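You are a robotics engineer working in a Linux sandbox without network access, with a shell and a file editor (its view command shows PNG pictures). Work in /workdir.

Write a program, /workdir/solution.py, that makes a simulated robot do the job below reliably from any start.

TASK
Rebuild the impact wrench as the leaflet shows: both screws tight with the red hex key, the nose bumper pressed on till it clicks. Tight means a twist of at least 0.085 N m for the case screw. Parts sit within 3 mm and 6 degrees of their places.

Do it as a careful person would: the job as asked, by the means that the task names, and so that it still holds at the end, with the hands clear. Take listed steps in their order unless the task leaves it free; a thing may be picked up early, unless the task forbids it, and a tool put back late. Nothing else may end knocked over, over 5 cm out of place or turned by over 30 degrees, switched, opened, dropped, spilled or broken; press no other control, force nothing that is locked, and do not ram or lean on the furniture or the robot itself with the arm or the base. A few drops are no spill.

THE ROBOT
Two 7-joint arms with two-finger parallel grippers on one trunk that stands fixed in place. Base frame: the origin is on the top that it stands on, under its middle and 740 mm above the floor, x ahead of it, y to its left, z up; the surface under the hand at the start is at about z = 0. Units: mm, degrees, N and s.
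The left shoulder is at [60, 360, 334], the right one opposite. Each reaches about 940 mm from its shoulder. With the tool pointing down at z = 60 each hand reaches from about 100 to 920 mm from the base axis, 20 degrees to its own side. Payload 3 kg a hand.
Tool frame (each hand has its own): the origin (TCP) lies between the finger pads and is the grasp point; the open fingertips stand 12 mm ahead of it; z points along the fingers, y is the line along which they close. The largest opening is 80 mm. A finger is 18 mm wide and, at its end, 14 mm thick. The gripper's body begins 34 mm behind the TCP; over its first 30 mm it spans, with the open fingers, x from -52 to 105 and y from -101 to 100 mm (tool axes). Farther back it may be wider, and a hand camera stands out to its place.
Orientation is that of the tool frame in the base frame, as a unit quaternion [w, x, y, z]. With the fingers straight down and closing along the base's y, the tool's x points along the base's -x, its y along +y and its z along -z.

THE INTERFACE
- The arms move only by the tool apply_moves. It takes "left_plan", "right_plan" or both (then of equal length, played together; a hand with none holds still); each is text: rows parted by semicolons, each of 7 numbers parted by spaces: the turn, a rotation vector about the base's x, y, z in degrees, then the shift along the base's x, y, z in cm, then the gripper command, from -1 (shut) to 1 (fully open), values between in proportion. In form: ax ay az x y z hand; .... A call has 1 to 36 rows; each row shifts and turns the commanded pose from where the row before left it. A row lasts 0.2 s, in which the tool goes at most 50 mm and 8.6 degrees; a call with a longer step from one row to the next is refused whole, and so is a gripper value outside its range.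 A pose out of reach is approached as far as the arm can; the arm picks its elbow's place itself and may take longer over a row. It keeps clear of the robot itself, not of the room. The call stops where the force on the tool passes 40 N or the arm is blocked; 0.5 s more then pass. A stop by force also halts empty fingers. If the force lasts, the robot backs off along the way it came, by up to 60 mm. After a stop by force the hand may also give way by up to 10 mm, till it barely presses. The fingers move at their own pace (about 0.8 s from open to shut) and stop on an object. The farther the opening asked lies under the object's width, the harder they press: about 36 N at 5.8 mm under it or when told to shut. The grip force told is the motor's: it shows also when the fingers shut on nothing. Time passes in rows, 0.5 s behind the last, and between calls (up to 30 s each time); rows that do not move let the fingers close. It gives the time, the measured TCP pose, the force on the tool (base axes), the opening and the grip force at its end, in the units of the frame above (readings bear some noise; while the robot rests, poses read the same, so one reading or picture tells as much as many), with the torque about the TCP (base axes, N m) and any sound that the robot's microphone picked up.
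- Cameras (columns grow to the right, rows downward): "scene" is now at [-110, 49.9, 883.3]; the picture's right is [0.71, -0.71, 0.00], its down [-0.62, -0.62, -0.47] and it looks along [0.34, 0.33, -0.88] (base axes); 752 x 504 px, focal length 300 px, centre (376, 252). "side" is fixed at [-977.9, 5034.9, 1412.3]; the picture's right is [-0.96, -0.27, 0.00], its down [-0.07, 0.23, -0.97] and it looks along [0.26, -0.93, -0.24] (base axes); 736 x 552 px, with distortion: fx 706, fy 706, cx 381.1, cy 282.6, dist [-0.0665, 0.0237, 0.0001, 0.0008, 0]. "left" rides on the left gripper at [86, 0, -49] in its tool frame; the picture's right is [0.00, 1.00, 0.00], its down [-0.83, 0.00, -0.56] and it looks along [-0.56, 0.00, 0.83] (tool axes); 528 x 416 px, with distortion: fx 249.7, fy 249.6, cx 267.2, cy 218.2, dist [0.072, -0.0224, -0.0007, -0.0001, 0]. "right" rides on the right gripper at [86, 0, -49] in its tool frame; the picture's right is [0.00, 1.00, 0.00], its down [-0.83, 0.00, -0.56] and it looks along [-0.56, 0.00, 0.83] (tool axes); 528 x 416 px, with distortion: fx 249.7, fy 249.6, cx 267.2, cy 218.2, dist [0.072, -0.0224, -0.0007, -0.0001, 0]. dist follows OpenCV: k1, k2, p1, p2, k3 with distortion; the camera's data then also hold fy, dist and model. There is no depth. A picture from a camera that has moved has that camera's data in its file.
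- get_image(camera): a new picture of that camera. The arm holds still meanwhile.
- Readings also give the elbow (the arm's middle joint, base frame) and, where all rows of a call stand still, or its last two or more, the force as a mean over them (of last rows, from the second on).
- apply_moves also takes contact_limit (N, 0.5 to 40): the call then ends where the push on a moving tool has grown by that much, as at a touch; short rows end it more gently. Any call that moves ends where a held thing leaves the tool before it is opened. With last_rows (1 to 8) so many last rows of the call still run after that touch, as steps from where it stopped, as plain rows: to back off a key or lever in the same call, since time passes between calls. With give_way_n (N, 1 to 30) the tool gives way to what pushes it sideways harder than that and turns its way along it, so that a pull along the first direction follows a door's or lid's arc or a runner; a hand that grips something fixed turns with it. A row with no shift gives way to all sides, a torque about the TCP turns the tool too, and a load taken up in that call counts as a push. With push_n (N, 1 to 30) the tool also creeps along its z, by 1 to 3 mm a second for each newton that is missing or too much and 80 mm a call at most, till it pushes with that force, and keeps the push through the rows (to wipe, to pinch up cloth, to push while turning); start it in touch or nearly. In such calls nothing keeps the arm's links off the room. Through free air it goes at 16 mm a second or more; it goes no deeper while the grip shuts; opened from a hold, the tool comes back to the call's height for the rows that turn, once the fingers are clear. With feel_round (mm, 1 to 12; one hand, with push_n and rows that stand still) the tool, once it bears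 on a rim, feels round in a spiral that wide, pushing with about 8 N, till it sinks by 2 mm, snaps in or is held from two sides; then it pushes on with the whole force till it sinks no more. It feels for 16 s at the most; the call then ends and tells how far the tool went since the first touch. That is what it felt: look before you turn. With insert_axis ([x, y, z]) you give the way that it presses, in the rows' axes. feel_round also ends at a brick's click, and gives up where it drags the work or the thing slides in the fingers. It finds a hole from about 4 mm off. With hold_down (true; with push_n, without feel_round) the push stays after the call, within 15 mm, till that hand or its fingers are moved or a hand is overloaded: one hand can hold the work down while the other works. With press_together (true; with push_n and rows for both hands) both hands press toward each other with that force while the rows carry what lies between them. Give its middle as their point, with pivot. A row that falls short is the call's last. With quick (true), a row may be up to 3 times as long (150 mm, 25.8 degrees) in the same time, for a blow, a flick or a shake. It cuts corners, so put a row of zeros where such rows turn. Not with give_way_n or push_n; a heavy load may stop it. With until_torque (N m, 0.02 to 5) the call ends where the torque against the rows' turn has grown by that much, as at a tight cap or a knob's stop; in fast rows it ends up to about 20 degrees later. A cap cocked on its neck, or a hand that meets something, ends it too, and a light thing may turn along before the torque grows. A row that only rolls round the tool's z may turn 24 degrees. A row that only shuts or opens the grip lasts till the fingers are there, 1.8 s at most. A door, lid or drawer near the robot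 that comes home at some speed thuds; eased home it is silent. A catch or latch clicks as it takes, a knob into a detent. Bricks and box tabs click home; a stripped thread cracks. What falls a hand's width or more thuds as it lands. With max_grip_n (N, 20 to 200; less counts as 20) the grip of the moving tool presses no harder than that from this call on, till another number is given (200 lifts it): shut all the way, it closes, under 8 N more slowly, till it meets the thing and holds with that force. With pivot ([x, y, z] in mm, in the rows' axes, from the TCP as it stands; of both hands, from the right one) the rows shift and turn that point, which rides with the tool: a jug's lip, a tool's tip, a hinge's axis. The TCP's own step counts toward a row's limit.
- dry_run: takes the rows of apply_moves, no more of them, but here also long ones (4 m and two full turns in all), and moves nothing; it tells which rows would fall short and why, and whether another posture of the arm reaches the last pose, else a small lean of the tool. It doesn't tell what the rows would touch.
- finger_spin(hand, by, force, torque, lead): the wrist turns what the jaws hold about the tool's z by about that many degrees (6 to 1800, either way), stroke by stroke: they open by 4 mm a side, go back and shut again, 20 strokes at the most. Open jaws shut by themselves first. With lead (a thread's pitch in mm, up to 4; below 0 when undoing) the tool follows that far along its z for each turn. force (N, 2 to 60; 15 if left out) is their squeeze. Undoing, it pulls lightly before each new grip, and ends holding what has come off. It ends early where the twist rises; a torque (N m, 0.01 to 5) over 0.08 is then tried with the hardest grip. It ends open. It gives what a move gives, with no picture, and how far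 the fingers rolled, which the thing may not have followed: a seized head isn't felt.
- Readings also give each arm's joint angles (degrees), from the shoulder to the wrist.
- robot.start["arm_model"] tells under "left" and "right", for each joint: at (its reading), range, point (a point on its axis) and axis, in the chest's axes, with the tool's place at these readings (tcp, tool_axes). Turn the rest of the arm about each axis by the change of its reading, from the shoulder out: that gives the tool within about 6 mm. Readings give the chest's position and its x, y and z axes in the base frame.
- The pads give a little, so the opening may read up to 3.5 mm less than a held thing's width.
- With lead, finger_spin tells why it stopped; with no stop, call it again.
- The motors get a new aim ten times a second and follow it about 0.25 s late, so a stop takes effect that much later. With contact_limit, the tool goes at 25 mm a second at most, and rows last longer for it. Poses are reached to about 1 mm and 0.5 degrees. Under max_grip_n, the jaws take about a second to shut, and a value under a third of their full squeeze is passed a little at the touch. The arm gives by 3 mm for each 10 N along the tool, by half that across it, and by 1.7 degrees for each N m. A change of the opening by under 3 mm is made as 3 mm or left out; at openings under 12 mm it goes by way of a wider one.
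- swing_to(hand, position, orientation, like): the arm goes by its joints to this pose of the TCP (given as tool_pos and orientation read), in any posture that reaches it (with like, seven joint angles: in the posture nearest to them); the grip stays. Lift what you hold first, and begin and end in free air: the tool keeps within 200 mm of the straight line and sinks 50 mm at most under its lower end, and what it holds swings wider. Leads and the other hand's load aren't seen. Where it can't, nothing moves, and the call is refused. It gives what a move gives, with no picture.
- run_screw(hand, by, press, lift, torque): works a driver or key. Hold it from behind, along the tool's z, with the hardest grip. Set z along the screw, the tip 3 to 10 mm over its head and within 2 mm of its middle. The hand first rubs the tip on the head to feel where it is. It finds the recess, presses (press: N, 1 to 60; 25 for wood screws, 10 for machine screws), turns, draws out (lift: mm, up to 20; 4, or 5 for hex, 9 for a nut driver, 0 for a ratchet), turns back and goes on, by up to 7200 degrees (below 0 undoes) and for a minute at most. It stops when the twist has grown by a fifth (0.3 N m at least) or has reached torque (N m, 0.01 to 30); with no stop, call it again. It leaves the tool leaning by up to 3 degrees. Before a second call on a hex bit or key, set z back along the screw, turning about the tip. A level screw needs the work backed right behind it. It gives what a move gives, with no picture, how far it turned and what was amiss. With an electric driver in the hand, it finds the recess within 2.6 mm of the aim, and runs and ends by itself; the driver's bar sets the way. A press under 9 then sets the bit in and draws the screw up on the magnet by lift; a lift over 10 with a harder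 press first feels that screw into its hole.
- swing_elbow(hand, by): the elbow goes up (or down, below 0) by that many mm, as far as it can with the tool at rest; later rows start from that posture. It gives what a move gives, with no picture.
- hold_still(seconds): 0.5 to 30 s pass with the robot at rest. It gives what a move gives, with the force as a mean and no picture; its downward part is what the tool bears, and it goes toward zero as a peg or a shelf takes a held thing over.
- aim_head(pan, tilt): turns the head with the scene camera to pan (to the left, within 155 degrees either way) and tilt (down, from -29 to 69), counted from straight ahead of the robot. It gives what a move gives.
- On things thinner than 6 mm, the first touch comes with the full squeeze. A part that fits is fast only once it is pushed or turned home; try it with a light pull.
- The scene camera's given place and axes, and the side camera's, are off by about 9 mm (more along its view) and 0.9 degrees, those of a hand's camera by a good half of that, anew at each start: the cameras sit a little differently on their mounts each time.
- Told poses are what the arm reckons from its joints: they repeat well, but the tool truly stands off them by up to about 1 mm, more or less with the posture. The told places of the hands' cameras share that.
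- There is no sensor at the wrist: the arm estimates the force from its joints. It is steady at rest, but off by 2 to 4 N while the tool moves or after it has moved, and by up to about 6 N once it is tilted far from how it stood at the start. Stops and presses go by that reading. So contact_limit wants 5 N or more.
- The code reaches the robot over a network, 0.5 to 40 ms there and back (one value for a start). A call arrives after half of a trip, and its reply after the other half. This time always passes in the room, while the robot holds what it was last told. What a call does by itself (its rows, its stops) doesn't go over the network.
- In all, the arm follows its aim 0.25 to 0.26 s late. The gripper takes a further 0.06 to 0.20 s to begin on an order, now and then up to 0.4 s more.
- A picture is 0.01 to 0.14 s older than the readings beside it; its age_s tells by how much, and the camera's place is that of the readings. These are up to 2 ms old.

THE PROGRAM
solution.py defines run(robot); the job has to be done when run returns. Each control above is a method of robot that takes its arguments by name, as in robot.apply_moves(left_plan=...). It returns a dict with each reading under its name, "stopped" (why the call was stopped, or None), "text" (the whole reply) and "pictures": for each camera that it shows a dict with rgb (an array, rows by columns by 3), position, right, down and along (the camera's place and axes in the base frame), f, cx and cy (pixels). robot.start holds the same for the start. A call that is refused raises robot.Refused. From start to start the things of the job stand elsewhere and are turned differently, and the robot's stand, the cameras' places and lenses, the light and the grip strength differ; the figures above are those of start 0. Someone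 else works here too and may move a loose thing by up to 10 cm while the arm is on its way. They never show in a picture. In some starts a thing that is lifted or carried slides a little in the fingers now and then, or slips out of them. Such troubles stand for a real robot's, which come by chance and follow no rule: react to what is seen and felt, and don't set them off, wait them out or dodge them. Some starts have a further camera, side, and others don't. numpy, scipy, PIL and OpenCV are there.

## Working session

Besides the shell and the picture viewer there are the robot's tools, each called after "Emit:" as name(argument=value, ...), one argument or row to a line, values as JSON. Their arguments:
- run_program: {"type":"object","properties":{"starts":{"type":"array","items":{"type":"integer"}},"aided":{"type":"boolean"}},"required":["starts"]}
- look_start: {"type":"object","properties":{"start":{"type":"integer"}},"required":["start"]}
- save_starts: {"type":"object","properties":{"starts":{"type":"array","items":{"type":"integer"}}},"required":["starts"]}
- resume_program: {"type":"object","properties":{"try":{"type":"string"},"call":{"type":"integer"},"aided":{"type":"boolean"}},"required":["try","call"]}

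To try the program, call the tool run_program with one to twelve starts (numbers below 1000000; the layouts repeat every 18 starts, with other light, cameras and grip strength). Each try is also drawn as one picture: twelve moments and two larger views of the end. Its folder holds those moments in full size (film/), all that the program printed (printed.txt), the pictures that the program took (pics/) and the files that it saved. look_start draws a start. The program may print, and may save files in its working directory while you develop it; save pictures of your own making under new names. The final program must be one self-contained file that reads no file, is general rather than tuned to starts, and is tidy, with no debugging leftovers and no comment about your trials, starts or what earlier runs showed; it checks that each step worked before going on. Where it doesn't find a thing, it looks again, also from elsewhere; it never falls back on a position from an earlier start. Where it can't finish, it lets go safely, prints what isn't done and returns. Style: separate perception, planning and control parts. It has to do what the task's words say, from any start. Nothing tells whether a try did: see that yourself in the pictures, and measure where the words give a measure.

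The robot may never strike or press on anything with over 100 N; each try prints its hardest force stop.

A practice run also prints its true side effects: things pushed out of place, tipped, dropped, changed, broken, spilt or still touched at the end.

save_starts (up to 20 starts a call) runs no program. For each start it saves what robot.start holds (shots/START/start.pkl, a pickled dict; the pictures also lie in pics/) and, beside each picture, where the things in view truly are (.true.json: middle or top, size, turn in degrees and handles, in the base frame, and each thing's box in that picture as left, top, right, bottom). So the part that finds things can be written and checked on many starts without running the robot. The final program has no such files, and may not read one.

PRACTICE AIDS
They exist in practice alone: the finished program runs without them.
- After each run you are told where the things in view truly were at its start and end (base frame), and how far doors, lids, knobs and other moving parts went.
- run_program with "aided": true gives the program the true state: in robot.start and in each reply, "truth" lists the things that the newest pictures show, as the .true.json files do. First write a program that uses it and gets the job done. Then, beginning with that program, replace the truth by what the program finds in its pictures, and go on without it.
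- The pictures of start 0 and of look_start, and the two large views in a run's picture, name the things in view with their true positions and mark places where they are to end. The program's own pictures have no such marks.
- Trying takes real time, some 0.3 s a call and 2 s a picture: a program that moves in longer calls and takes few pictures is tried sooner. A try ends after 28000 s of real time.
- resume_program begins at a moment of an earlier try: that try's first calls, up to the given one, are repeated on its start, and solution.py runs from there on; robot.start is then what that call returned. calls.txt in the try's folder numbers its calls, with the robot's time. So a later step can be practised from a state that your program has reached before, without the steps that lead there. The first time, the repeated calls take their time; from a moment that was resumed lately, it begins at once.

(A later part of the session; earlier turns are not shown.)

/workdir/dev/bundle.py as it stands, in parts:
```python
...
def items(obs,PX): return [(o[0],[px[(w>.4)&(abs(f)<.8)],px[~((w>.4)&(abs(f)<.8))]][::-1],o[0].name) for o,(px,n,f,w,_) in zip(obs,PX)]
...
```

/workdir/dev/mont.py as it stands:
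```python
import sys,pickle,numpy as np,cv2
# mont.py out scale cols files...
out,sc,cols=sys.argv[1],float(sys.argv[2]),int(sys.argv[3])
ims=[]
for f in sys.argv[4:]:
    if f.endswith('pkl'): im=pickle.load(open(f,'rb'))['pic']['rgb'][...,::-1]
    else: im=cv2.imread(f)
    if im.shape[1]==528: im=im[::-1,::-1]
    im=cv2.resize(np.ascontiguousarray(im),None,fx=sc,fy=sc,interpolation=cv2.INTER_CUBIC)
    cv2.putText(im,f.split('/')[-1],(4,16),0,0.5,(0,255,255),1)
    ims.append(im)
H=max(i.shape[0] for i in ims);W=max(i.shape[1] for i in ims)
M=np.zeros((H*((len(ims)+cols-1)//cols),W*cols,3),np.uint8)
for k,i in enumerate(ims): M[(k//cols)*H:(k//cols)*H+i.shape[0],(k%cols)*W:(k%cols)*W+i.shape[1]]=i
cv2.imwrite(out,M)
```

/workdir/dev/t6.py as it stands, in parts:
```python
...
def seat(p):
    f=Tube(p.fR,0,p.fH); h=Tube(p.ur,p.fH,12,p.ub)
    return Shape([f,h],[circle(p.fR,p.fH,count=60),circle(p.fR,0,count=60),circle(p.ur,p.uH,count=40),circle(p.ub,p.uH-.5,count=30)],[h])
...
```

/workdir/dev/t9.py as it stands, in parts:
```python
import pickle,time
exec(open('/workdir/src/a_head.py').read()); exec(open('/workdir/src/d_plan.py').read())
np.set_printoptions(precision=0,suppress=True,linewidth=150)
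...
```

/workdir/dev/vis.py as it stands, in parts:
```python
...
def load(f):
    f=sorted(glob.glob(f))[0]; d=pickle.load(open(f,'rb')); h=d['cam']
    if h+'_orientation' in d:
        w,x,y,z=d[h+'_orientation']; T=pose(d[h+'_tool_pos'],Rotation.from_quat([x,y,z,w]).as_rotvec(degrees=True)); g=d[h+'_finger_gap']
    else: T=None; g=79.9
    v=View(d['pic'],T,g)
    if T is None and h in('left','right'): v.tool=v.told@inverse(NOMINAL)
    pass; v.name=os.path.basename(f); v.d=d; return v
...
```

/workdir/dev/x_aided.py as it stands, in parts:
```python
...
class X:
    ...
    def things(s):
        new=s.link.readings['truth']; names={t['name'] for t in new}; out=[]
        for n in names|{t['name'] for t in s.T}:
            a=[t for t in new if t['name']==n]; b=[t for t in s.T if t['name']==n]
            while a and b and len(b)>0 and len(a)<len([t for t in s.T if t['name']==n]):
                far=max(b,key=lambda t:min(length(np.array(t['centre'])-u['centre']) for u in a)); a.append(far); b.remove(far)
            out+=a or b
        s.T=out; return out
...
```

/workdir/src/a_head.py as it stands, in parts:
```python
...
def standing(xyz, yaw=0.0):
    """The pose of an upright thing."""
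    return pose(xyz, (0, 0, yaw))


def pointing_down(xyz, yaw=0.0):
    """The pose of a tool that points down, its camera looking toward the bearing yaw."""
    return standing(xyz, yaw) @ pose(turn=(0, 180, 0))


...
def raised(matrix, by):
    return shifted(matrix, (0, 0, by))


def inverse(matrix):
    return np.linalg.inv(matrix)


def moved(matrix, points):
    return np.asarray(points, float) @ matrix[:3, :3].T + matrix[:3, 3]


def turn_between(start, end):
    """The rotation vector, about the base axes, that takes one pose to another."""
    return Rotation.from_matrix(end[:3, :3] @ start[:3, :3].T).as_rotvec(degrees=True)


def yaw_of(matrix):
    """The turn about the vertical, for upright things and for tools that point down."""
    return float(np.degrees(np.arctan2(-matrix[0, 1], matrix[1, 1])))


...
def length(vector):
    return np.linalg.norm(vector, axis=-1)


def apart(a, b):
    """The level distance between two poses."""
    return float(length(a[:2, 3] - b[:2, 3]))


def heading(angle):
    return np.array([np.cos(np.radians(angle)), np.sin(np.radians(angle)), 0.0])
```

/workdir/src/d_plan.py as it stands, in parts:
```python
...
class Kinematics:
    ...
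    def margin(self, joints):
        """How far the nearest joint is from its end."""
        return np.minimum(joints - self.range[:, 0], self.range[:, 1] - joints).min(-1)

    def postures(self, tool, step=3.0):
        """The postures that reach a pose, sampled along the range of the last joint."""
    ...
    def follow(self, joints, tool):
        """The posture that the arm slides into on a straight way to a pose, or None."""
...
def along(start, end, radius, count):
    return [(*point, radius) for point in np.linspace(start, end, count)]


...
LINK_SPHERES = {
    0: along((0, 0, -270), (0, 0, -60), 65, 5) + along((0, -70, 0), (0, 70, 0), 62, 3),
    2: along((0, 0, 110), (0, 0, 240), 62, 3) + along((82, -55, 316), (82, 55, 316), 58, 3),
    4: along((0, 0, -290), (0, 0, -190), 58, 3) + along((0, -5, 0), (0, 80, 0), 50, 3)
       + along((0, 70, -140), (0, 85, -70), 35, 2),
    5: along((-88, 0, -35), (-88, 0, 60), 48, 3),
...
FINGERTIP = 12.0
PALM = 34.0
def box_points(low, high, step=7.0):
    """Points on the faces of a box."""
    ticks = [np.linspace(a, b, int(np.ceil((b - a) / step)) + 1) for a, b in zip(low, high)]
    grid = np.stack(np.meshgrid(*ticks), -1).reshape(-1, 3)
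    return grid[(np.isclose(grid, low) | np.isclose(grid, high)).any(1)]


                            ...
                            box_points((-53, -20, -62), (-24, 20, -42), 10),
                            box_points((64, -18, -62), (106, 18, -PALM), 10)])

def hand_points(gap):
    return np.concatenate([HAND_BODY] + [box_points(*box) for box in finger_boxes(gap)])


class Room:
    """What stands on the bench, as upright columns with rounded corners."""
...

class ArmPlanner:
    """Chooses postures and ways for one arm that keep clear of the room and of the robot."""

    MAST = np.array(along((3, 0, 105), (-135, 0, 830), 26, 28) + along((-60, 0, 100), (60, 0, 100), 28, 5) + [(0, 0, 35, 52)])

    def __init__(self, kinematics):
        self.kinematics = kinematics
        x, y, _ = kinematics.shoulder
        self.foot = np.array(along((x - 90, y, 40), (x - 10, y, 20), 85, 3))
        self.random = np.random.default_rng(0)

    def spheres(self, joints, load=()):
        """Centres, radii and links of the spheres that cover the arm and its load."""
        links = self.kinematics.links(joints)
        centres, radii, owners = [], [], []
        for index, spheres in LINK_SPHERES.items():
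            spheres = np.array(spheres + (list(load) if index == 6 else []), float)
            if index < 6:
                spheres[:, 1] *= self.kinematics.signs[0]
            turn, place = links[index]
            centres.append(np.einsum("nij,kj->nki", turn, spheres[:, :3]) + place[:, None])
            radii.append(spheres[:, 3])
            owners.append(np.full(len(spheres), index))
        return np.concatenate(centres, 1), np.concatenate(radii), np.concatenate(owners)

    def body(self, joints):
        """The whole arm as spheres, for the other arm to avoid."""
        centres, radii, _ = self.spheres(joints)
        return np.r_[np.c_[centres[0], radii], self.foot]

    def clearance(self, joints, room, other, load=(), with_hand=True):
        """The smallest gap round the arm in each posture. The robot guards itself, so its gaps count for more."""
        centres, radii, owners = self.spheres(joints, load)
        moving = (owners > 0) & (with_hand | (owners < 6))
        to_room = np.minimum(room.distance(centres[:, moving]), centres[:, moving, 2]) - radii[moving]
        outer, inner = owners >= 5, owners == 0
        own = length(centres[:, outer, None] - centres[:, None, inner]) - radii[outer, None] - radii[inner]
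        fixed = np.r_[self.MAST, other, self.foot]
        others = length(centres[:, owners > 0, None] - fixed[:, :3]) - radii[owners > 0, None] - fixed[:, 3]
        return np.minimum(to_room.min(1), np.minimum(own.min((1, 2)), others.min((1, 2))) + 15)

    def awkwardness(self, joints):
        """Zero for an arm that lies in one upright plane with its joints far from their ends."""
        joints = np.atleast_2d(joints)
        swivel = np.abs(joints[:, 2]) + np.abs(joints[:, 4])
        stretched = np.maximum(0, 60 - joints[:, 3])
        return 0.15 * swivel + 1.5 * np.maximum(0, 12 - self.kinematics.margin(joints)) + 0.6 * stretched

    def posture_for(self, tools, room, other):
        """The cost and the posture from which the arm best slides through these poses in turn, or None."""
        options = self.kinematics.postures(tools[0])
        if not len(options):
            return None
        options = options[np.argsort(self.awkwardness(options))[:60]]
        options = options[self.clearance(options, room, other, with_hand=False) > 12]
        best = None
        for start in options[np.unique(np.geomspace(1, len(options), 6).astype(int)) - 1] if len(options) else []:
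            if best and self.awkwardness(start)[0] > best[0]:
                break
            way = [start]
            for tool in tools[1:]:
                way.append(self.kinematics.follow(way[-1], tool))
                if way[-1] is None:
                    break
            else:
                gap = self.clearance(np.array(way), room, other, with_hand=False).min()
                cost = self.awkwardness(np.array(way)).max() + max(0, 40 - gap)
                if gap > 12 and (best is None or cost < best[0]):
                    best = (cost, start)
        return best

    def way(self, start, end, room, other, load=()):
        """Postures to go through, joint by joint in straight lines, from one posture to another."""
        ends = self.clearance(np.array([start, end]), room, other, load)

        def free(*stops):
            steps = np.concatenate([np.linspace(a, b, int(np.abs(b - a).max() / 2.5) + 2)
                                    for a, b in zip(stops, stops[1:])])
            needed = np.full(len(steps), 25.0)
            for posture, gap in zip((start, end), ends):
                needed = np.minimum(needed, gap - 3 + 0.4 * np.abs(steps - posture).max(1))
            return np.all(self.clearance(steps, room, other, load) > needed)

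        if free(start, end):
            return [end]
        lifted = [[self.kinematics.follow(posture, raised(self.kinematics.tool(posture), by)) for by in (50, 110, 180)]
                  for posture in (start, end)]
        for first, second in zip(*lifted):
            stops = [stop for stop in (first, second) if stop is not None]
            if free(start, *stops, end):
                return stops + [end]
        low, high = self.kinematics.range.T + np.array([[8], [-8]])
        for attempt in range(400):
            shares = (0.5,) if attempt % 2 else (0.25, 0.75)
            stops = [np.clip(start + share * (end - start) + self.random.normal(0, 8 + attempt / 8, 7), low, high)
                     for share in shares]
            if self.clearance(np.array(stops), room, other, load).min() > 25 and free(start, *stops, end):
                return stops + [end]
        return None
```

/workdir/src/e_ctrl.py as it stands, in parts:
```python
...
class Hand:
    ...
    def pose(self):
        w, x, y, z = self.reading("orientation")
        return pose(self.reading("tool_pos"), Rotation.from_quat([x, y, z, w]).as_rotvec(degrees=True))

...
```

View /workdir/m1.png

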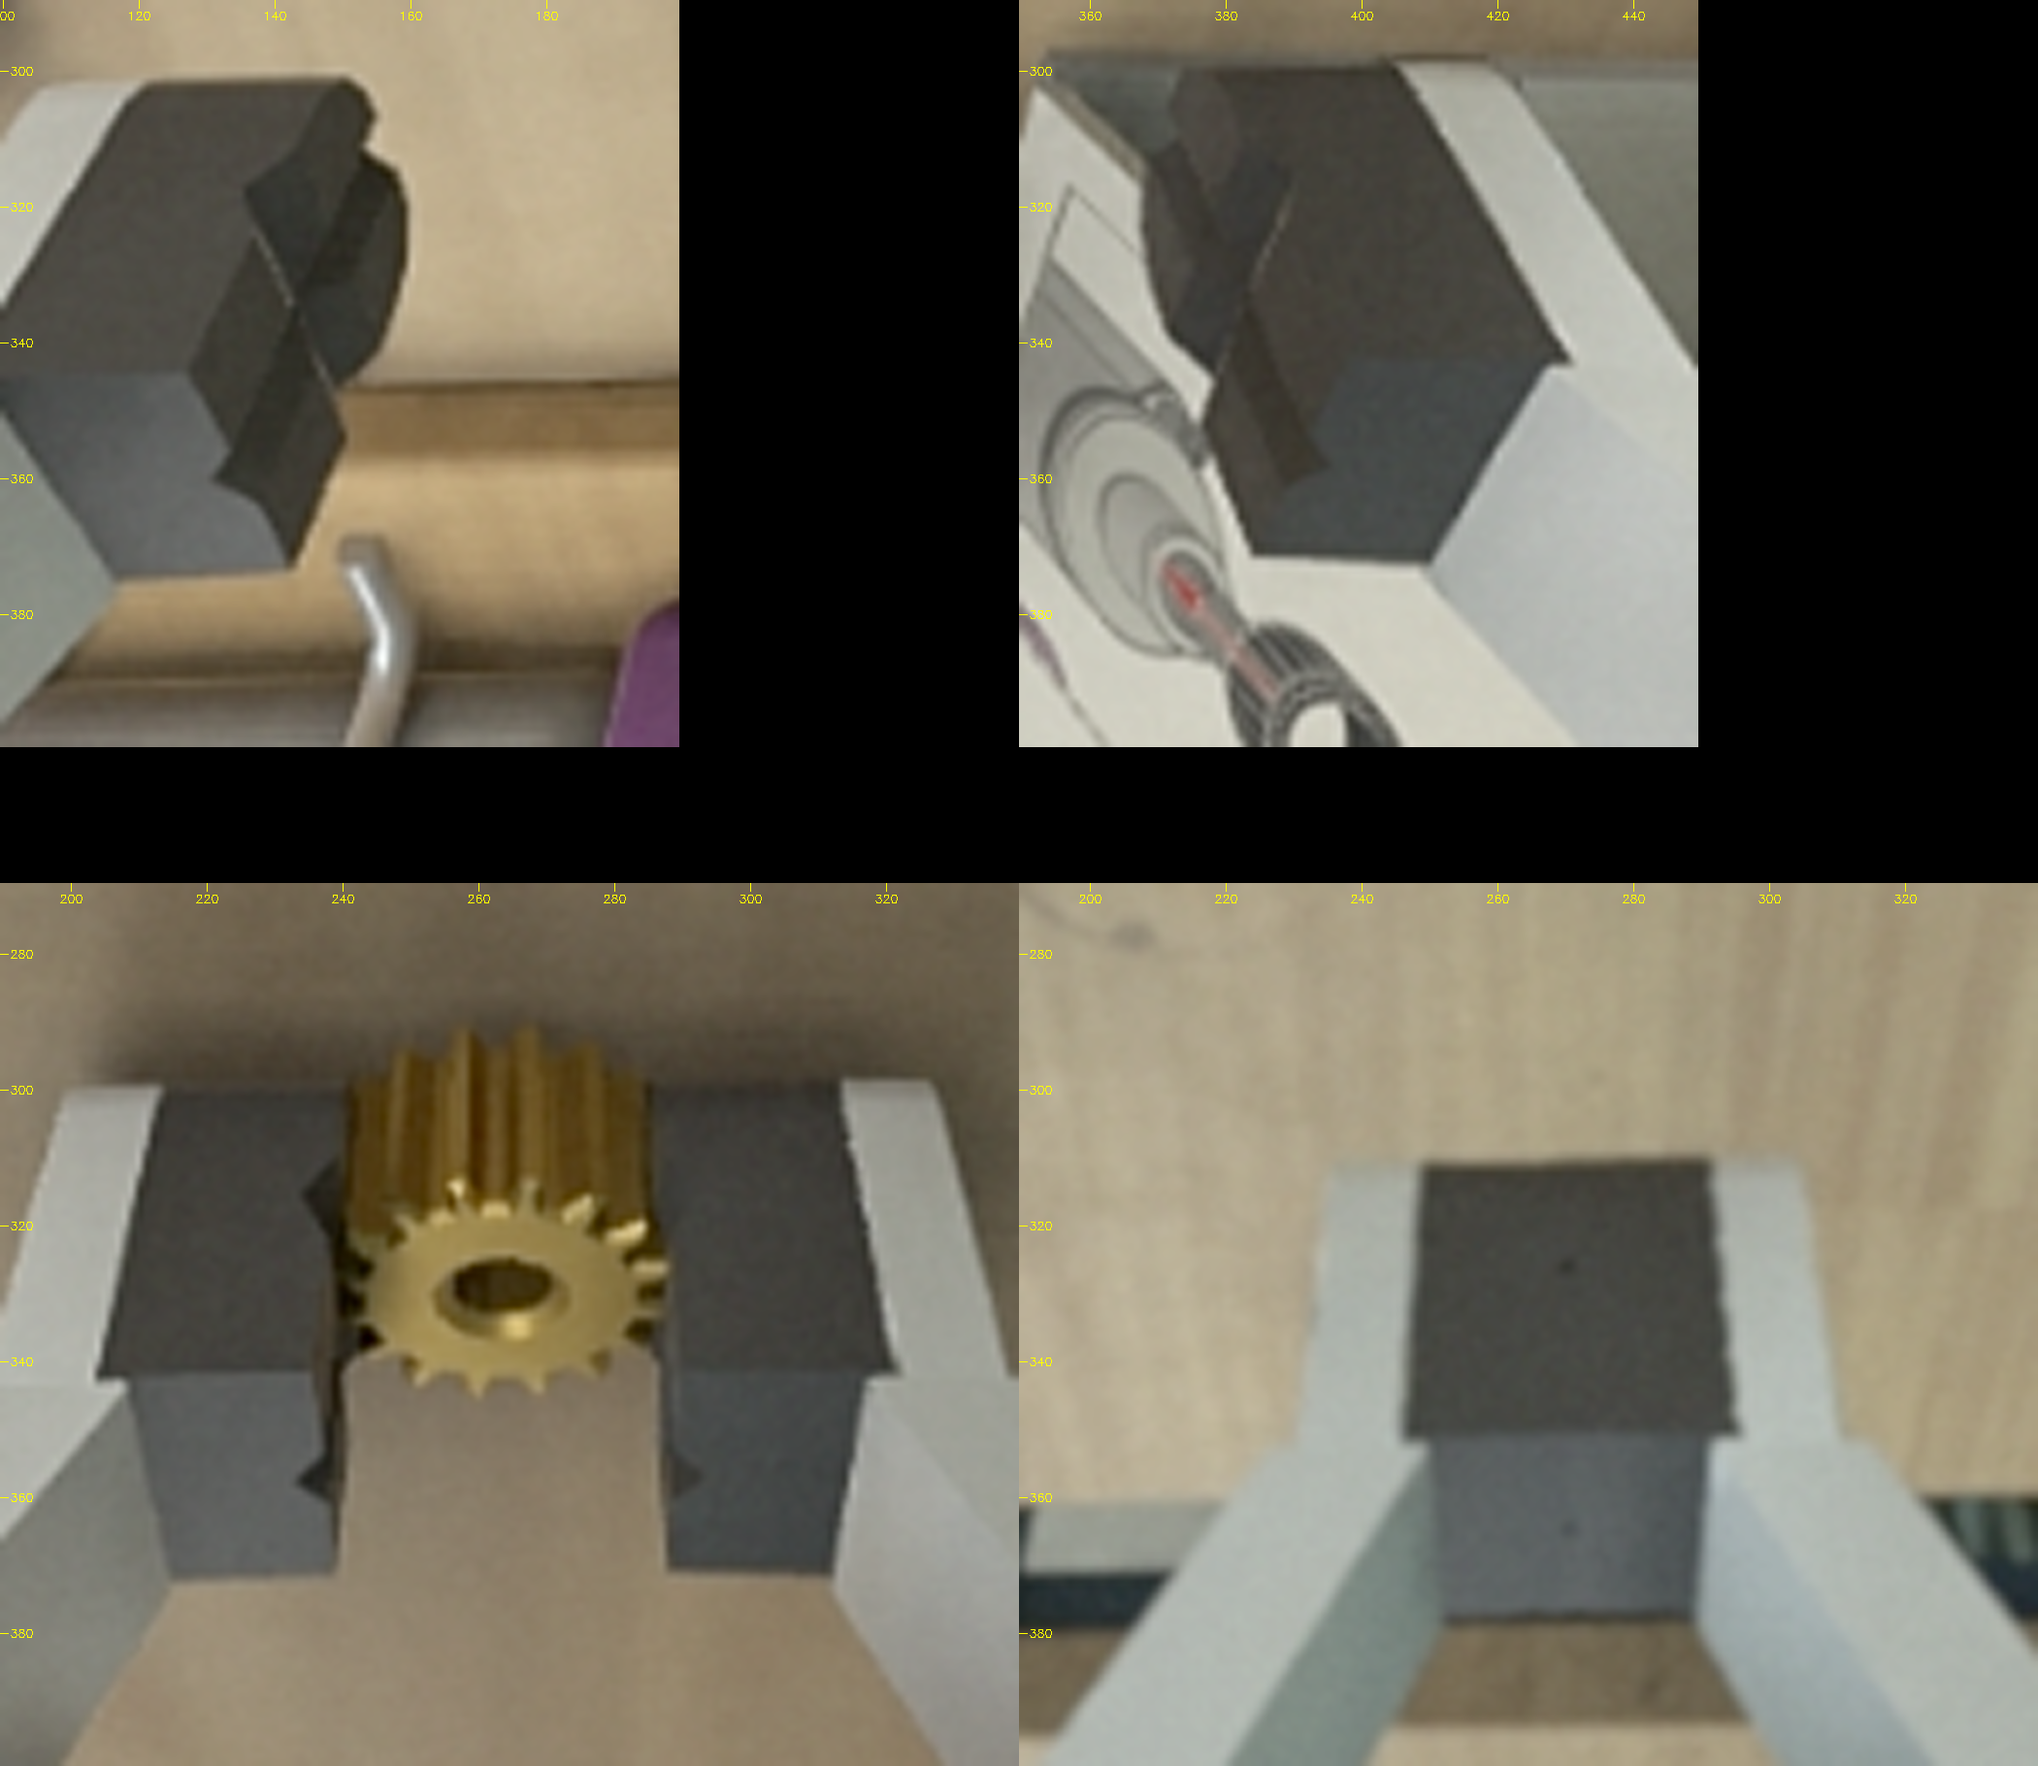

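```bash
cd /workdir && cp src/d_plan.py dev/d_plan_old.py && python3 - <<'EOF'
s=open('src/d_plan.py').read()
head=s[:s.index("class ArmPlanner:")]
head=head.replace("""box_points((64, -18, -62), (106, 18, -PALM), 10)])""","""box_points((64, -18, -62), (94, 18, -PALM), 10),
                            box_points((94, -18, -70), (108, 18, -50), 10)])""")
rest='''class ArmPlanner:
    """Chooses postures and ways for one arm that keep clear of the room and of the robot."""

    MAST = np.array(along((3, 0, 105), (-135, 0, 830), 26, 28) + along((-60, 0, 100), (60, 0, 100), 26, 5)
                    + [(0, 0, 35, 50)])
    PEDESTALS = Room([(60, y, 0, 0, 0, 91, 141) for y in (360, -360)])
    PARKS = [np.array([turn, -20, -80 - turn, 105, 0, 80, -60.0]) for turn in (40, 10, 70)]

    def __init__(self, kinematics):
        self.kinematics = kinematics
        self.random = np.random.default_rng(0)

    def spheres(self, joints, load=()):
        """Centres, radii and links of the spheres that cover the arm and its load."""
        links = self.kinematics.links(joints)
        centres, radii, owners = [], [], []
        for index, spheres in LINK_SPHERES.items():
            spheres = np.array(spheres + (list(load) if index == 6 else []), float)
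            if index < 6:
                spheres[:, 1] *= self.kinematics.signs[0]
            turn, place = links[index]
            centres.append(np.einsum("nij,kj->nki", turn, spheres[:, :3]) + place[:, None])
            radii.append(spheres[:, 3])
            owners.append(np.full(len(spheres), index))
        return np.concatenate(centres, 1), np.concatenate(radii), np.concatenate(owners)

    def body(self, joints):
        """The whole arm as spheres, for the other arm to avoid."""
        centres, radii, _ = self.spheres(joints)
        return np.c_[centres[0], radii]

    def clearance(self, joints, room, other, load=(), with_hand=True):
        """The smallest gap round the arm in each posture. The robot guards itself, so its gaps count for more."""
        centres, radii, owners = self.spheres(joints, load)
        moving = (owners > 0) & (with_hand | (owners < 6))
        to_room = np.minimum(room.distance(centres[:, moving]), centres[:, moving, 2]) - radii[moving]
        outer, inner = owners >= 5, owners == 0
        own = length(centres[:, outer, None] - centres[:, None, inner]) - radii[outer, None] - radii[inner]
        fixed = np.r_[self.MAST, other]
        others = length(centres[:, owners > 0, None] - fixed[:, :3]) - radii[owners > 0, None] - fixed[:, 3]
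        pedestals = self.PEDESTALS.distance(centres[:, moving]) - radii[moving]
        to_robot = np.minimum.reduce([own.min((1, 2)), others.min((1, 2)), pedestals.min(1)])
        return np.minimum(to_room.min(1), to_robot + 12)

    def awkwardness(self, joints):
        """Zero for an arm that lies in one upright plane with its joints far from their ends."""
        joints = np.atleast_2d(joints)
        swivel = np.abs(joints[:, 2]) + np.abs(joints[:, 4])
        stretched = np.maximum(0, 60 - joints[:, 3])
        return 0.15 * swivel + 1.5 * np.maximum(0, 12 - self.kinematics.margin(joints)) + 0.6 * stretched

    def posture_for(self, tools, room, other, now):
        """The cost and the posture from which the arm best slides through these poses in turn, or None."""
        options = self.kinematics.postures(tools[0])
        if not len(options):
            return None
        costs = self.awkwardness(options) + 0.05 * np.abs(options - now).max(1)
        order = np.argsort(costs)[:70]
        gaps = self.clearance(options[order], room, other, with_hand=False)
        order = order[np.argsort(costs[order] + np.maximum(0, 40 - gaps))][:np.count_nonzero(gaps > 12)]
        best = None
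        for index in order[np.unique(np.geomspace(1, len(order), 5).astype(int)) - 1] if len(order) else []:
            if best and costs[index] > best[0] - 3:
                break
            way = [options[index]]
            for tool in tools[1:]:
                way.append(self.kinematics.follow(way[-1], tool))
                if way[-1] is None:
                    break
            else:
                gap = self.clearance(np.array(way), room, other, with_hand=False).min()
                strain = self.awkwardness(np.array(way))
                cost = costs[index] + strain.max() - strain[0] + max(0, 40 - gap)
                if gap > 12 and (best is None or cost < best[0]):
                    best = (cost, way[0])
        return best

    def way(self, start, end, room, other, load=()):
        """Postures to go through, joint by joint in straight lines, from one posture to another."""
        ends = self.clearance(np.array([start, end]), room, other, load)

        def free(*stops):
            steps = np.concatenate([np.linspace(a, b, int(np.abs(b - a).max() / 2.5) + 2)
                                    for a, b in zip(stops, stops[1:])])
            needed = np.full(len(steps), 25.0)
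            for posture, gap in zip((start, end), ends):
                needed = np.minimum(needed, gap - 3 + 0.4 * np.abs(steps - posture).max(1))
            return np.all(self.clearance(steps, room, other, load) > needed)

        if free(start, end):
            return [end]
        lifted = [[self.kinematics.follow(posture, raised(self.kinematics.tool(posture), by)) for by in (50, 110, 180)]
                  for posture in (start, end)]
        for first, second in zip(*lifted):
            for stops in ([first], [second], [first, second]):
                if all(stop is not None for stop in stops) and free(start, *stops, end):
                    return stops + [end]
        low, high = self.kinematics.range.T + np.array([[8], [-8]])
        for attempt in range(400):
            shares = (0.5,) if attempt % 2 else (0.25, 0.75)
            stops = [np.clip(start + share * (end - start) + self.random.normal(0, 8 + attempt / 8, 7), low, high)
                     for share in shares]
            if self.clearance(np.array(stops), room, other, load).min() > 25 and free(start, *stops, end):
                return stops + [end]
        return None


def grip_pose(kind, turn, lean=0.0, slide=0.0):
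    """The tool's pose in the frame of a thing that it holds.

    The fingers lean away from the camera by lean, and the thing lies slide off their middle, away from the camera.
    """
    cos, sin, _ = heading(lean)
    rise = kind.floor + FINGERTIP * cos + 9 * abs(sin)
    touch = (kind.floor + min(kind.height, kind.floor + 18)) / 2
    back = (rise - touch) * sin / cos + slide
    return pointing_down((0, 0, rise) - back * heading(turn), turn) @ pose(turn=(0, -lean, 0))


def backed_off(tool, by):
    return tool @ pose((0, 0, -by))


def load_of(kind, grip):
    """Spheres in the tool frame that cover a held thing."""
    radius = min(kind.reach, 32) + 4
    heights = np.linspace(min(radius - 4, kind.height / 2), max(kind.height - radius, kind.height / 2), 4)
    centres = [(x, 0, z) for z in heights for x in {0, kind.reach + 4 - radius, radius - 4 - kind.reach}]
    return [(*centre, radius) for centre in moved(inverse(grip), centres)]


@dataclass
class Reach:
    """How an arm gets to a pose: it swings to joints, where the tool is at hover, while the other arm is parked."""
    side: str
    tool: np.ndarray
    hover: np.ndarray
    joints: np.ndarray
    park: np.ndarray
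    cost: float


class Planner:
    """Chooses the hand, the grip and the posture for taking and for placing things."""

    def __init__(self, hands, bench):
        self.hands, self.bench = hands, bench

    def hand_cost(self, tools, gap, room, least):
        """A cost for how near the hand comes to anything, or None if it comes nearer than least."""
        points = np.array([moved(tool, hand_points(gap)) for tool in tools])
        near = room.distance(points).min()
        if near < least or points[..., 2].min() < 0.5 or ArmPlanner.PEDESTALS.distance(points).min() < 11:
            return None
        return 2.5 * max(0, 20 - near)

    def reach(self, side, tool, hovers, room):
        """The best way for one arm to a pose, from the first of the hovering poses that serves, or None."""
        hand, idle = self.hands[side], self.hands[OTHER[side]]
        parks = sorted(ArmPlanner.PARKS, key=lambda park: np.abs(park - idle.joints).max())
        near_idle = length(tool[:2, 3] - idle.kinematics.shoulder[:2]) < 300
        best = None
        for lower, hover in enumerate(hovers):
            for other, park in enumerate(parks if near_idle else parks[:1]):
                extra = 8 * lower + 4 * bool(other) + 10 * (np.abs(park - idle.joints).max() > 40)
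                if best and best.cost < extra + 5:
                    continue
                found = hand.planner.posture_for([hover, tool], room, idle.planner.body(park), hand.joints)
                if found and (best is None or found[0] + extra < best.cost):
                    best = Reach(side, tool, hover, found[1], park, found[0] + extra)
            if best:
                break
        return best

    @staticmethod
    def cheapest(options, solve, failed):
        """Solve (cost, side, tool) options, cheap ones first, passing over those like the ones that failed."""
        best = None
        for cost, side, tool in sorted(options, key=lambda option: option[0]):
            if best and best.cost < cost + 8:
                break
            if any(side == bad.side and apart(tool, bad.tool) < 8 and length(turn_between(tool, bad.tool)) < 9
                   for bad in failed):
                continue
            found = solve(side, tool)
            if found:
                found.cost += cost
                best = found if best is None or found.cost < best.cost else best
        return best

    def taking(self, thing, seats, failed=(), lean=False):
        """How to take a thing so that it can be put at one of the seats, or None."""
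        kind, room = thing.kind, self.bench.room(without=thing)
        styles = [(12, 2), (20, 3), (27, 4), (35, 4), (-15, 0), (-30, 0)] if lean else [(0, kind.slide), (0, 4)]
        options = []
        for rank, (tilt, slide) in enumerate(dict.fromkeys(styles)):
            for turn in kind.turns:
                tool = thing.pose @ grip_pose(kind, turn, tilt, slide)
                cost = self.hand_cost([tool, backed_off(tool, 35)], kind.opening, room, 3)
                if cost is not None:
                    options += [(cost + (6 if lean else 25) * rank + self.bias(side, tool), side, tool)
                                for side in self.hands]

        def solve(side, tool):
            found = self.reach(side, tool, [backed_off(tool, by) for by in kind.hovers], room)
            if found and seats:
                then = self.placing(side, thing, inverse(thing.pose) @ tool, seats, first=True)
                if then is None:
                    return None
                found.cost += then.cost / 2
            return found

        return self.cheapest(options, solve, failed)

    def bias(self, side, tool):
        """A small cost for poses that are not at a handy distance from the shoulder."""
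        distance = length(tool[:2, 3] - self.hands[side].kinematics.shoulder[:2])
        return 0.1 * max(0, 330 - distance, distance - 650)

    def placing(self, side, thing, grip, seat, failed=(), first=False):
        """How to bring a held thing to its seat, or None."""
        room = self.bench.room(without=thing)
        if thing.kind.period:
            yaws = np.arange(0, 360, thing.kind.period)
        else:
            yaws = np.arange(0, 360, 30) - yaw_of(grip)
        options = []
        for yaw in yaws:
            tool = seat.pose @ standing((0, 0, 0), yaw) @ grip
            cost = self.hand_cost([tool], thing.kind.release, room, seat.least_gap)
            if cost is not None:
                options.append((cost + seat.view_cost(tool), side, tool))

        def solve(_, tool):
            return self.reach(side, tool, [raised(tool, by) for by in seat.hovers], room)

        if first:
            for cost, _, tool in sorted(options, key=lambda option: option[0]):
                found = solve(side, tool)
                if found:
                    found.cost += cost
                    return found
            return None
        return self.cheapest(options, solve, failed)
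'''
open('src/d_plan.py','w').write(head+rest)
EOF
python3 dev/mont.py m1.png 1.2 3 runs/004_start2/01[5678]*.pkl runs/009_start2/007* runs/009_start2/004*
```

```text
(no output)
```

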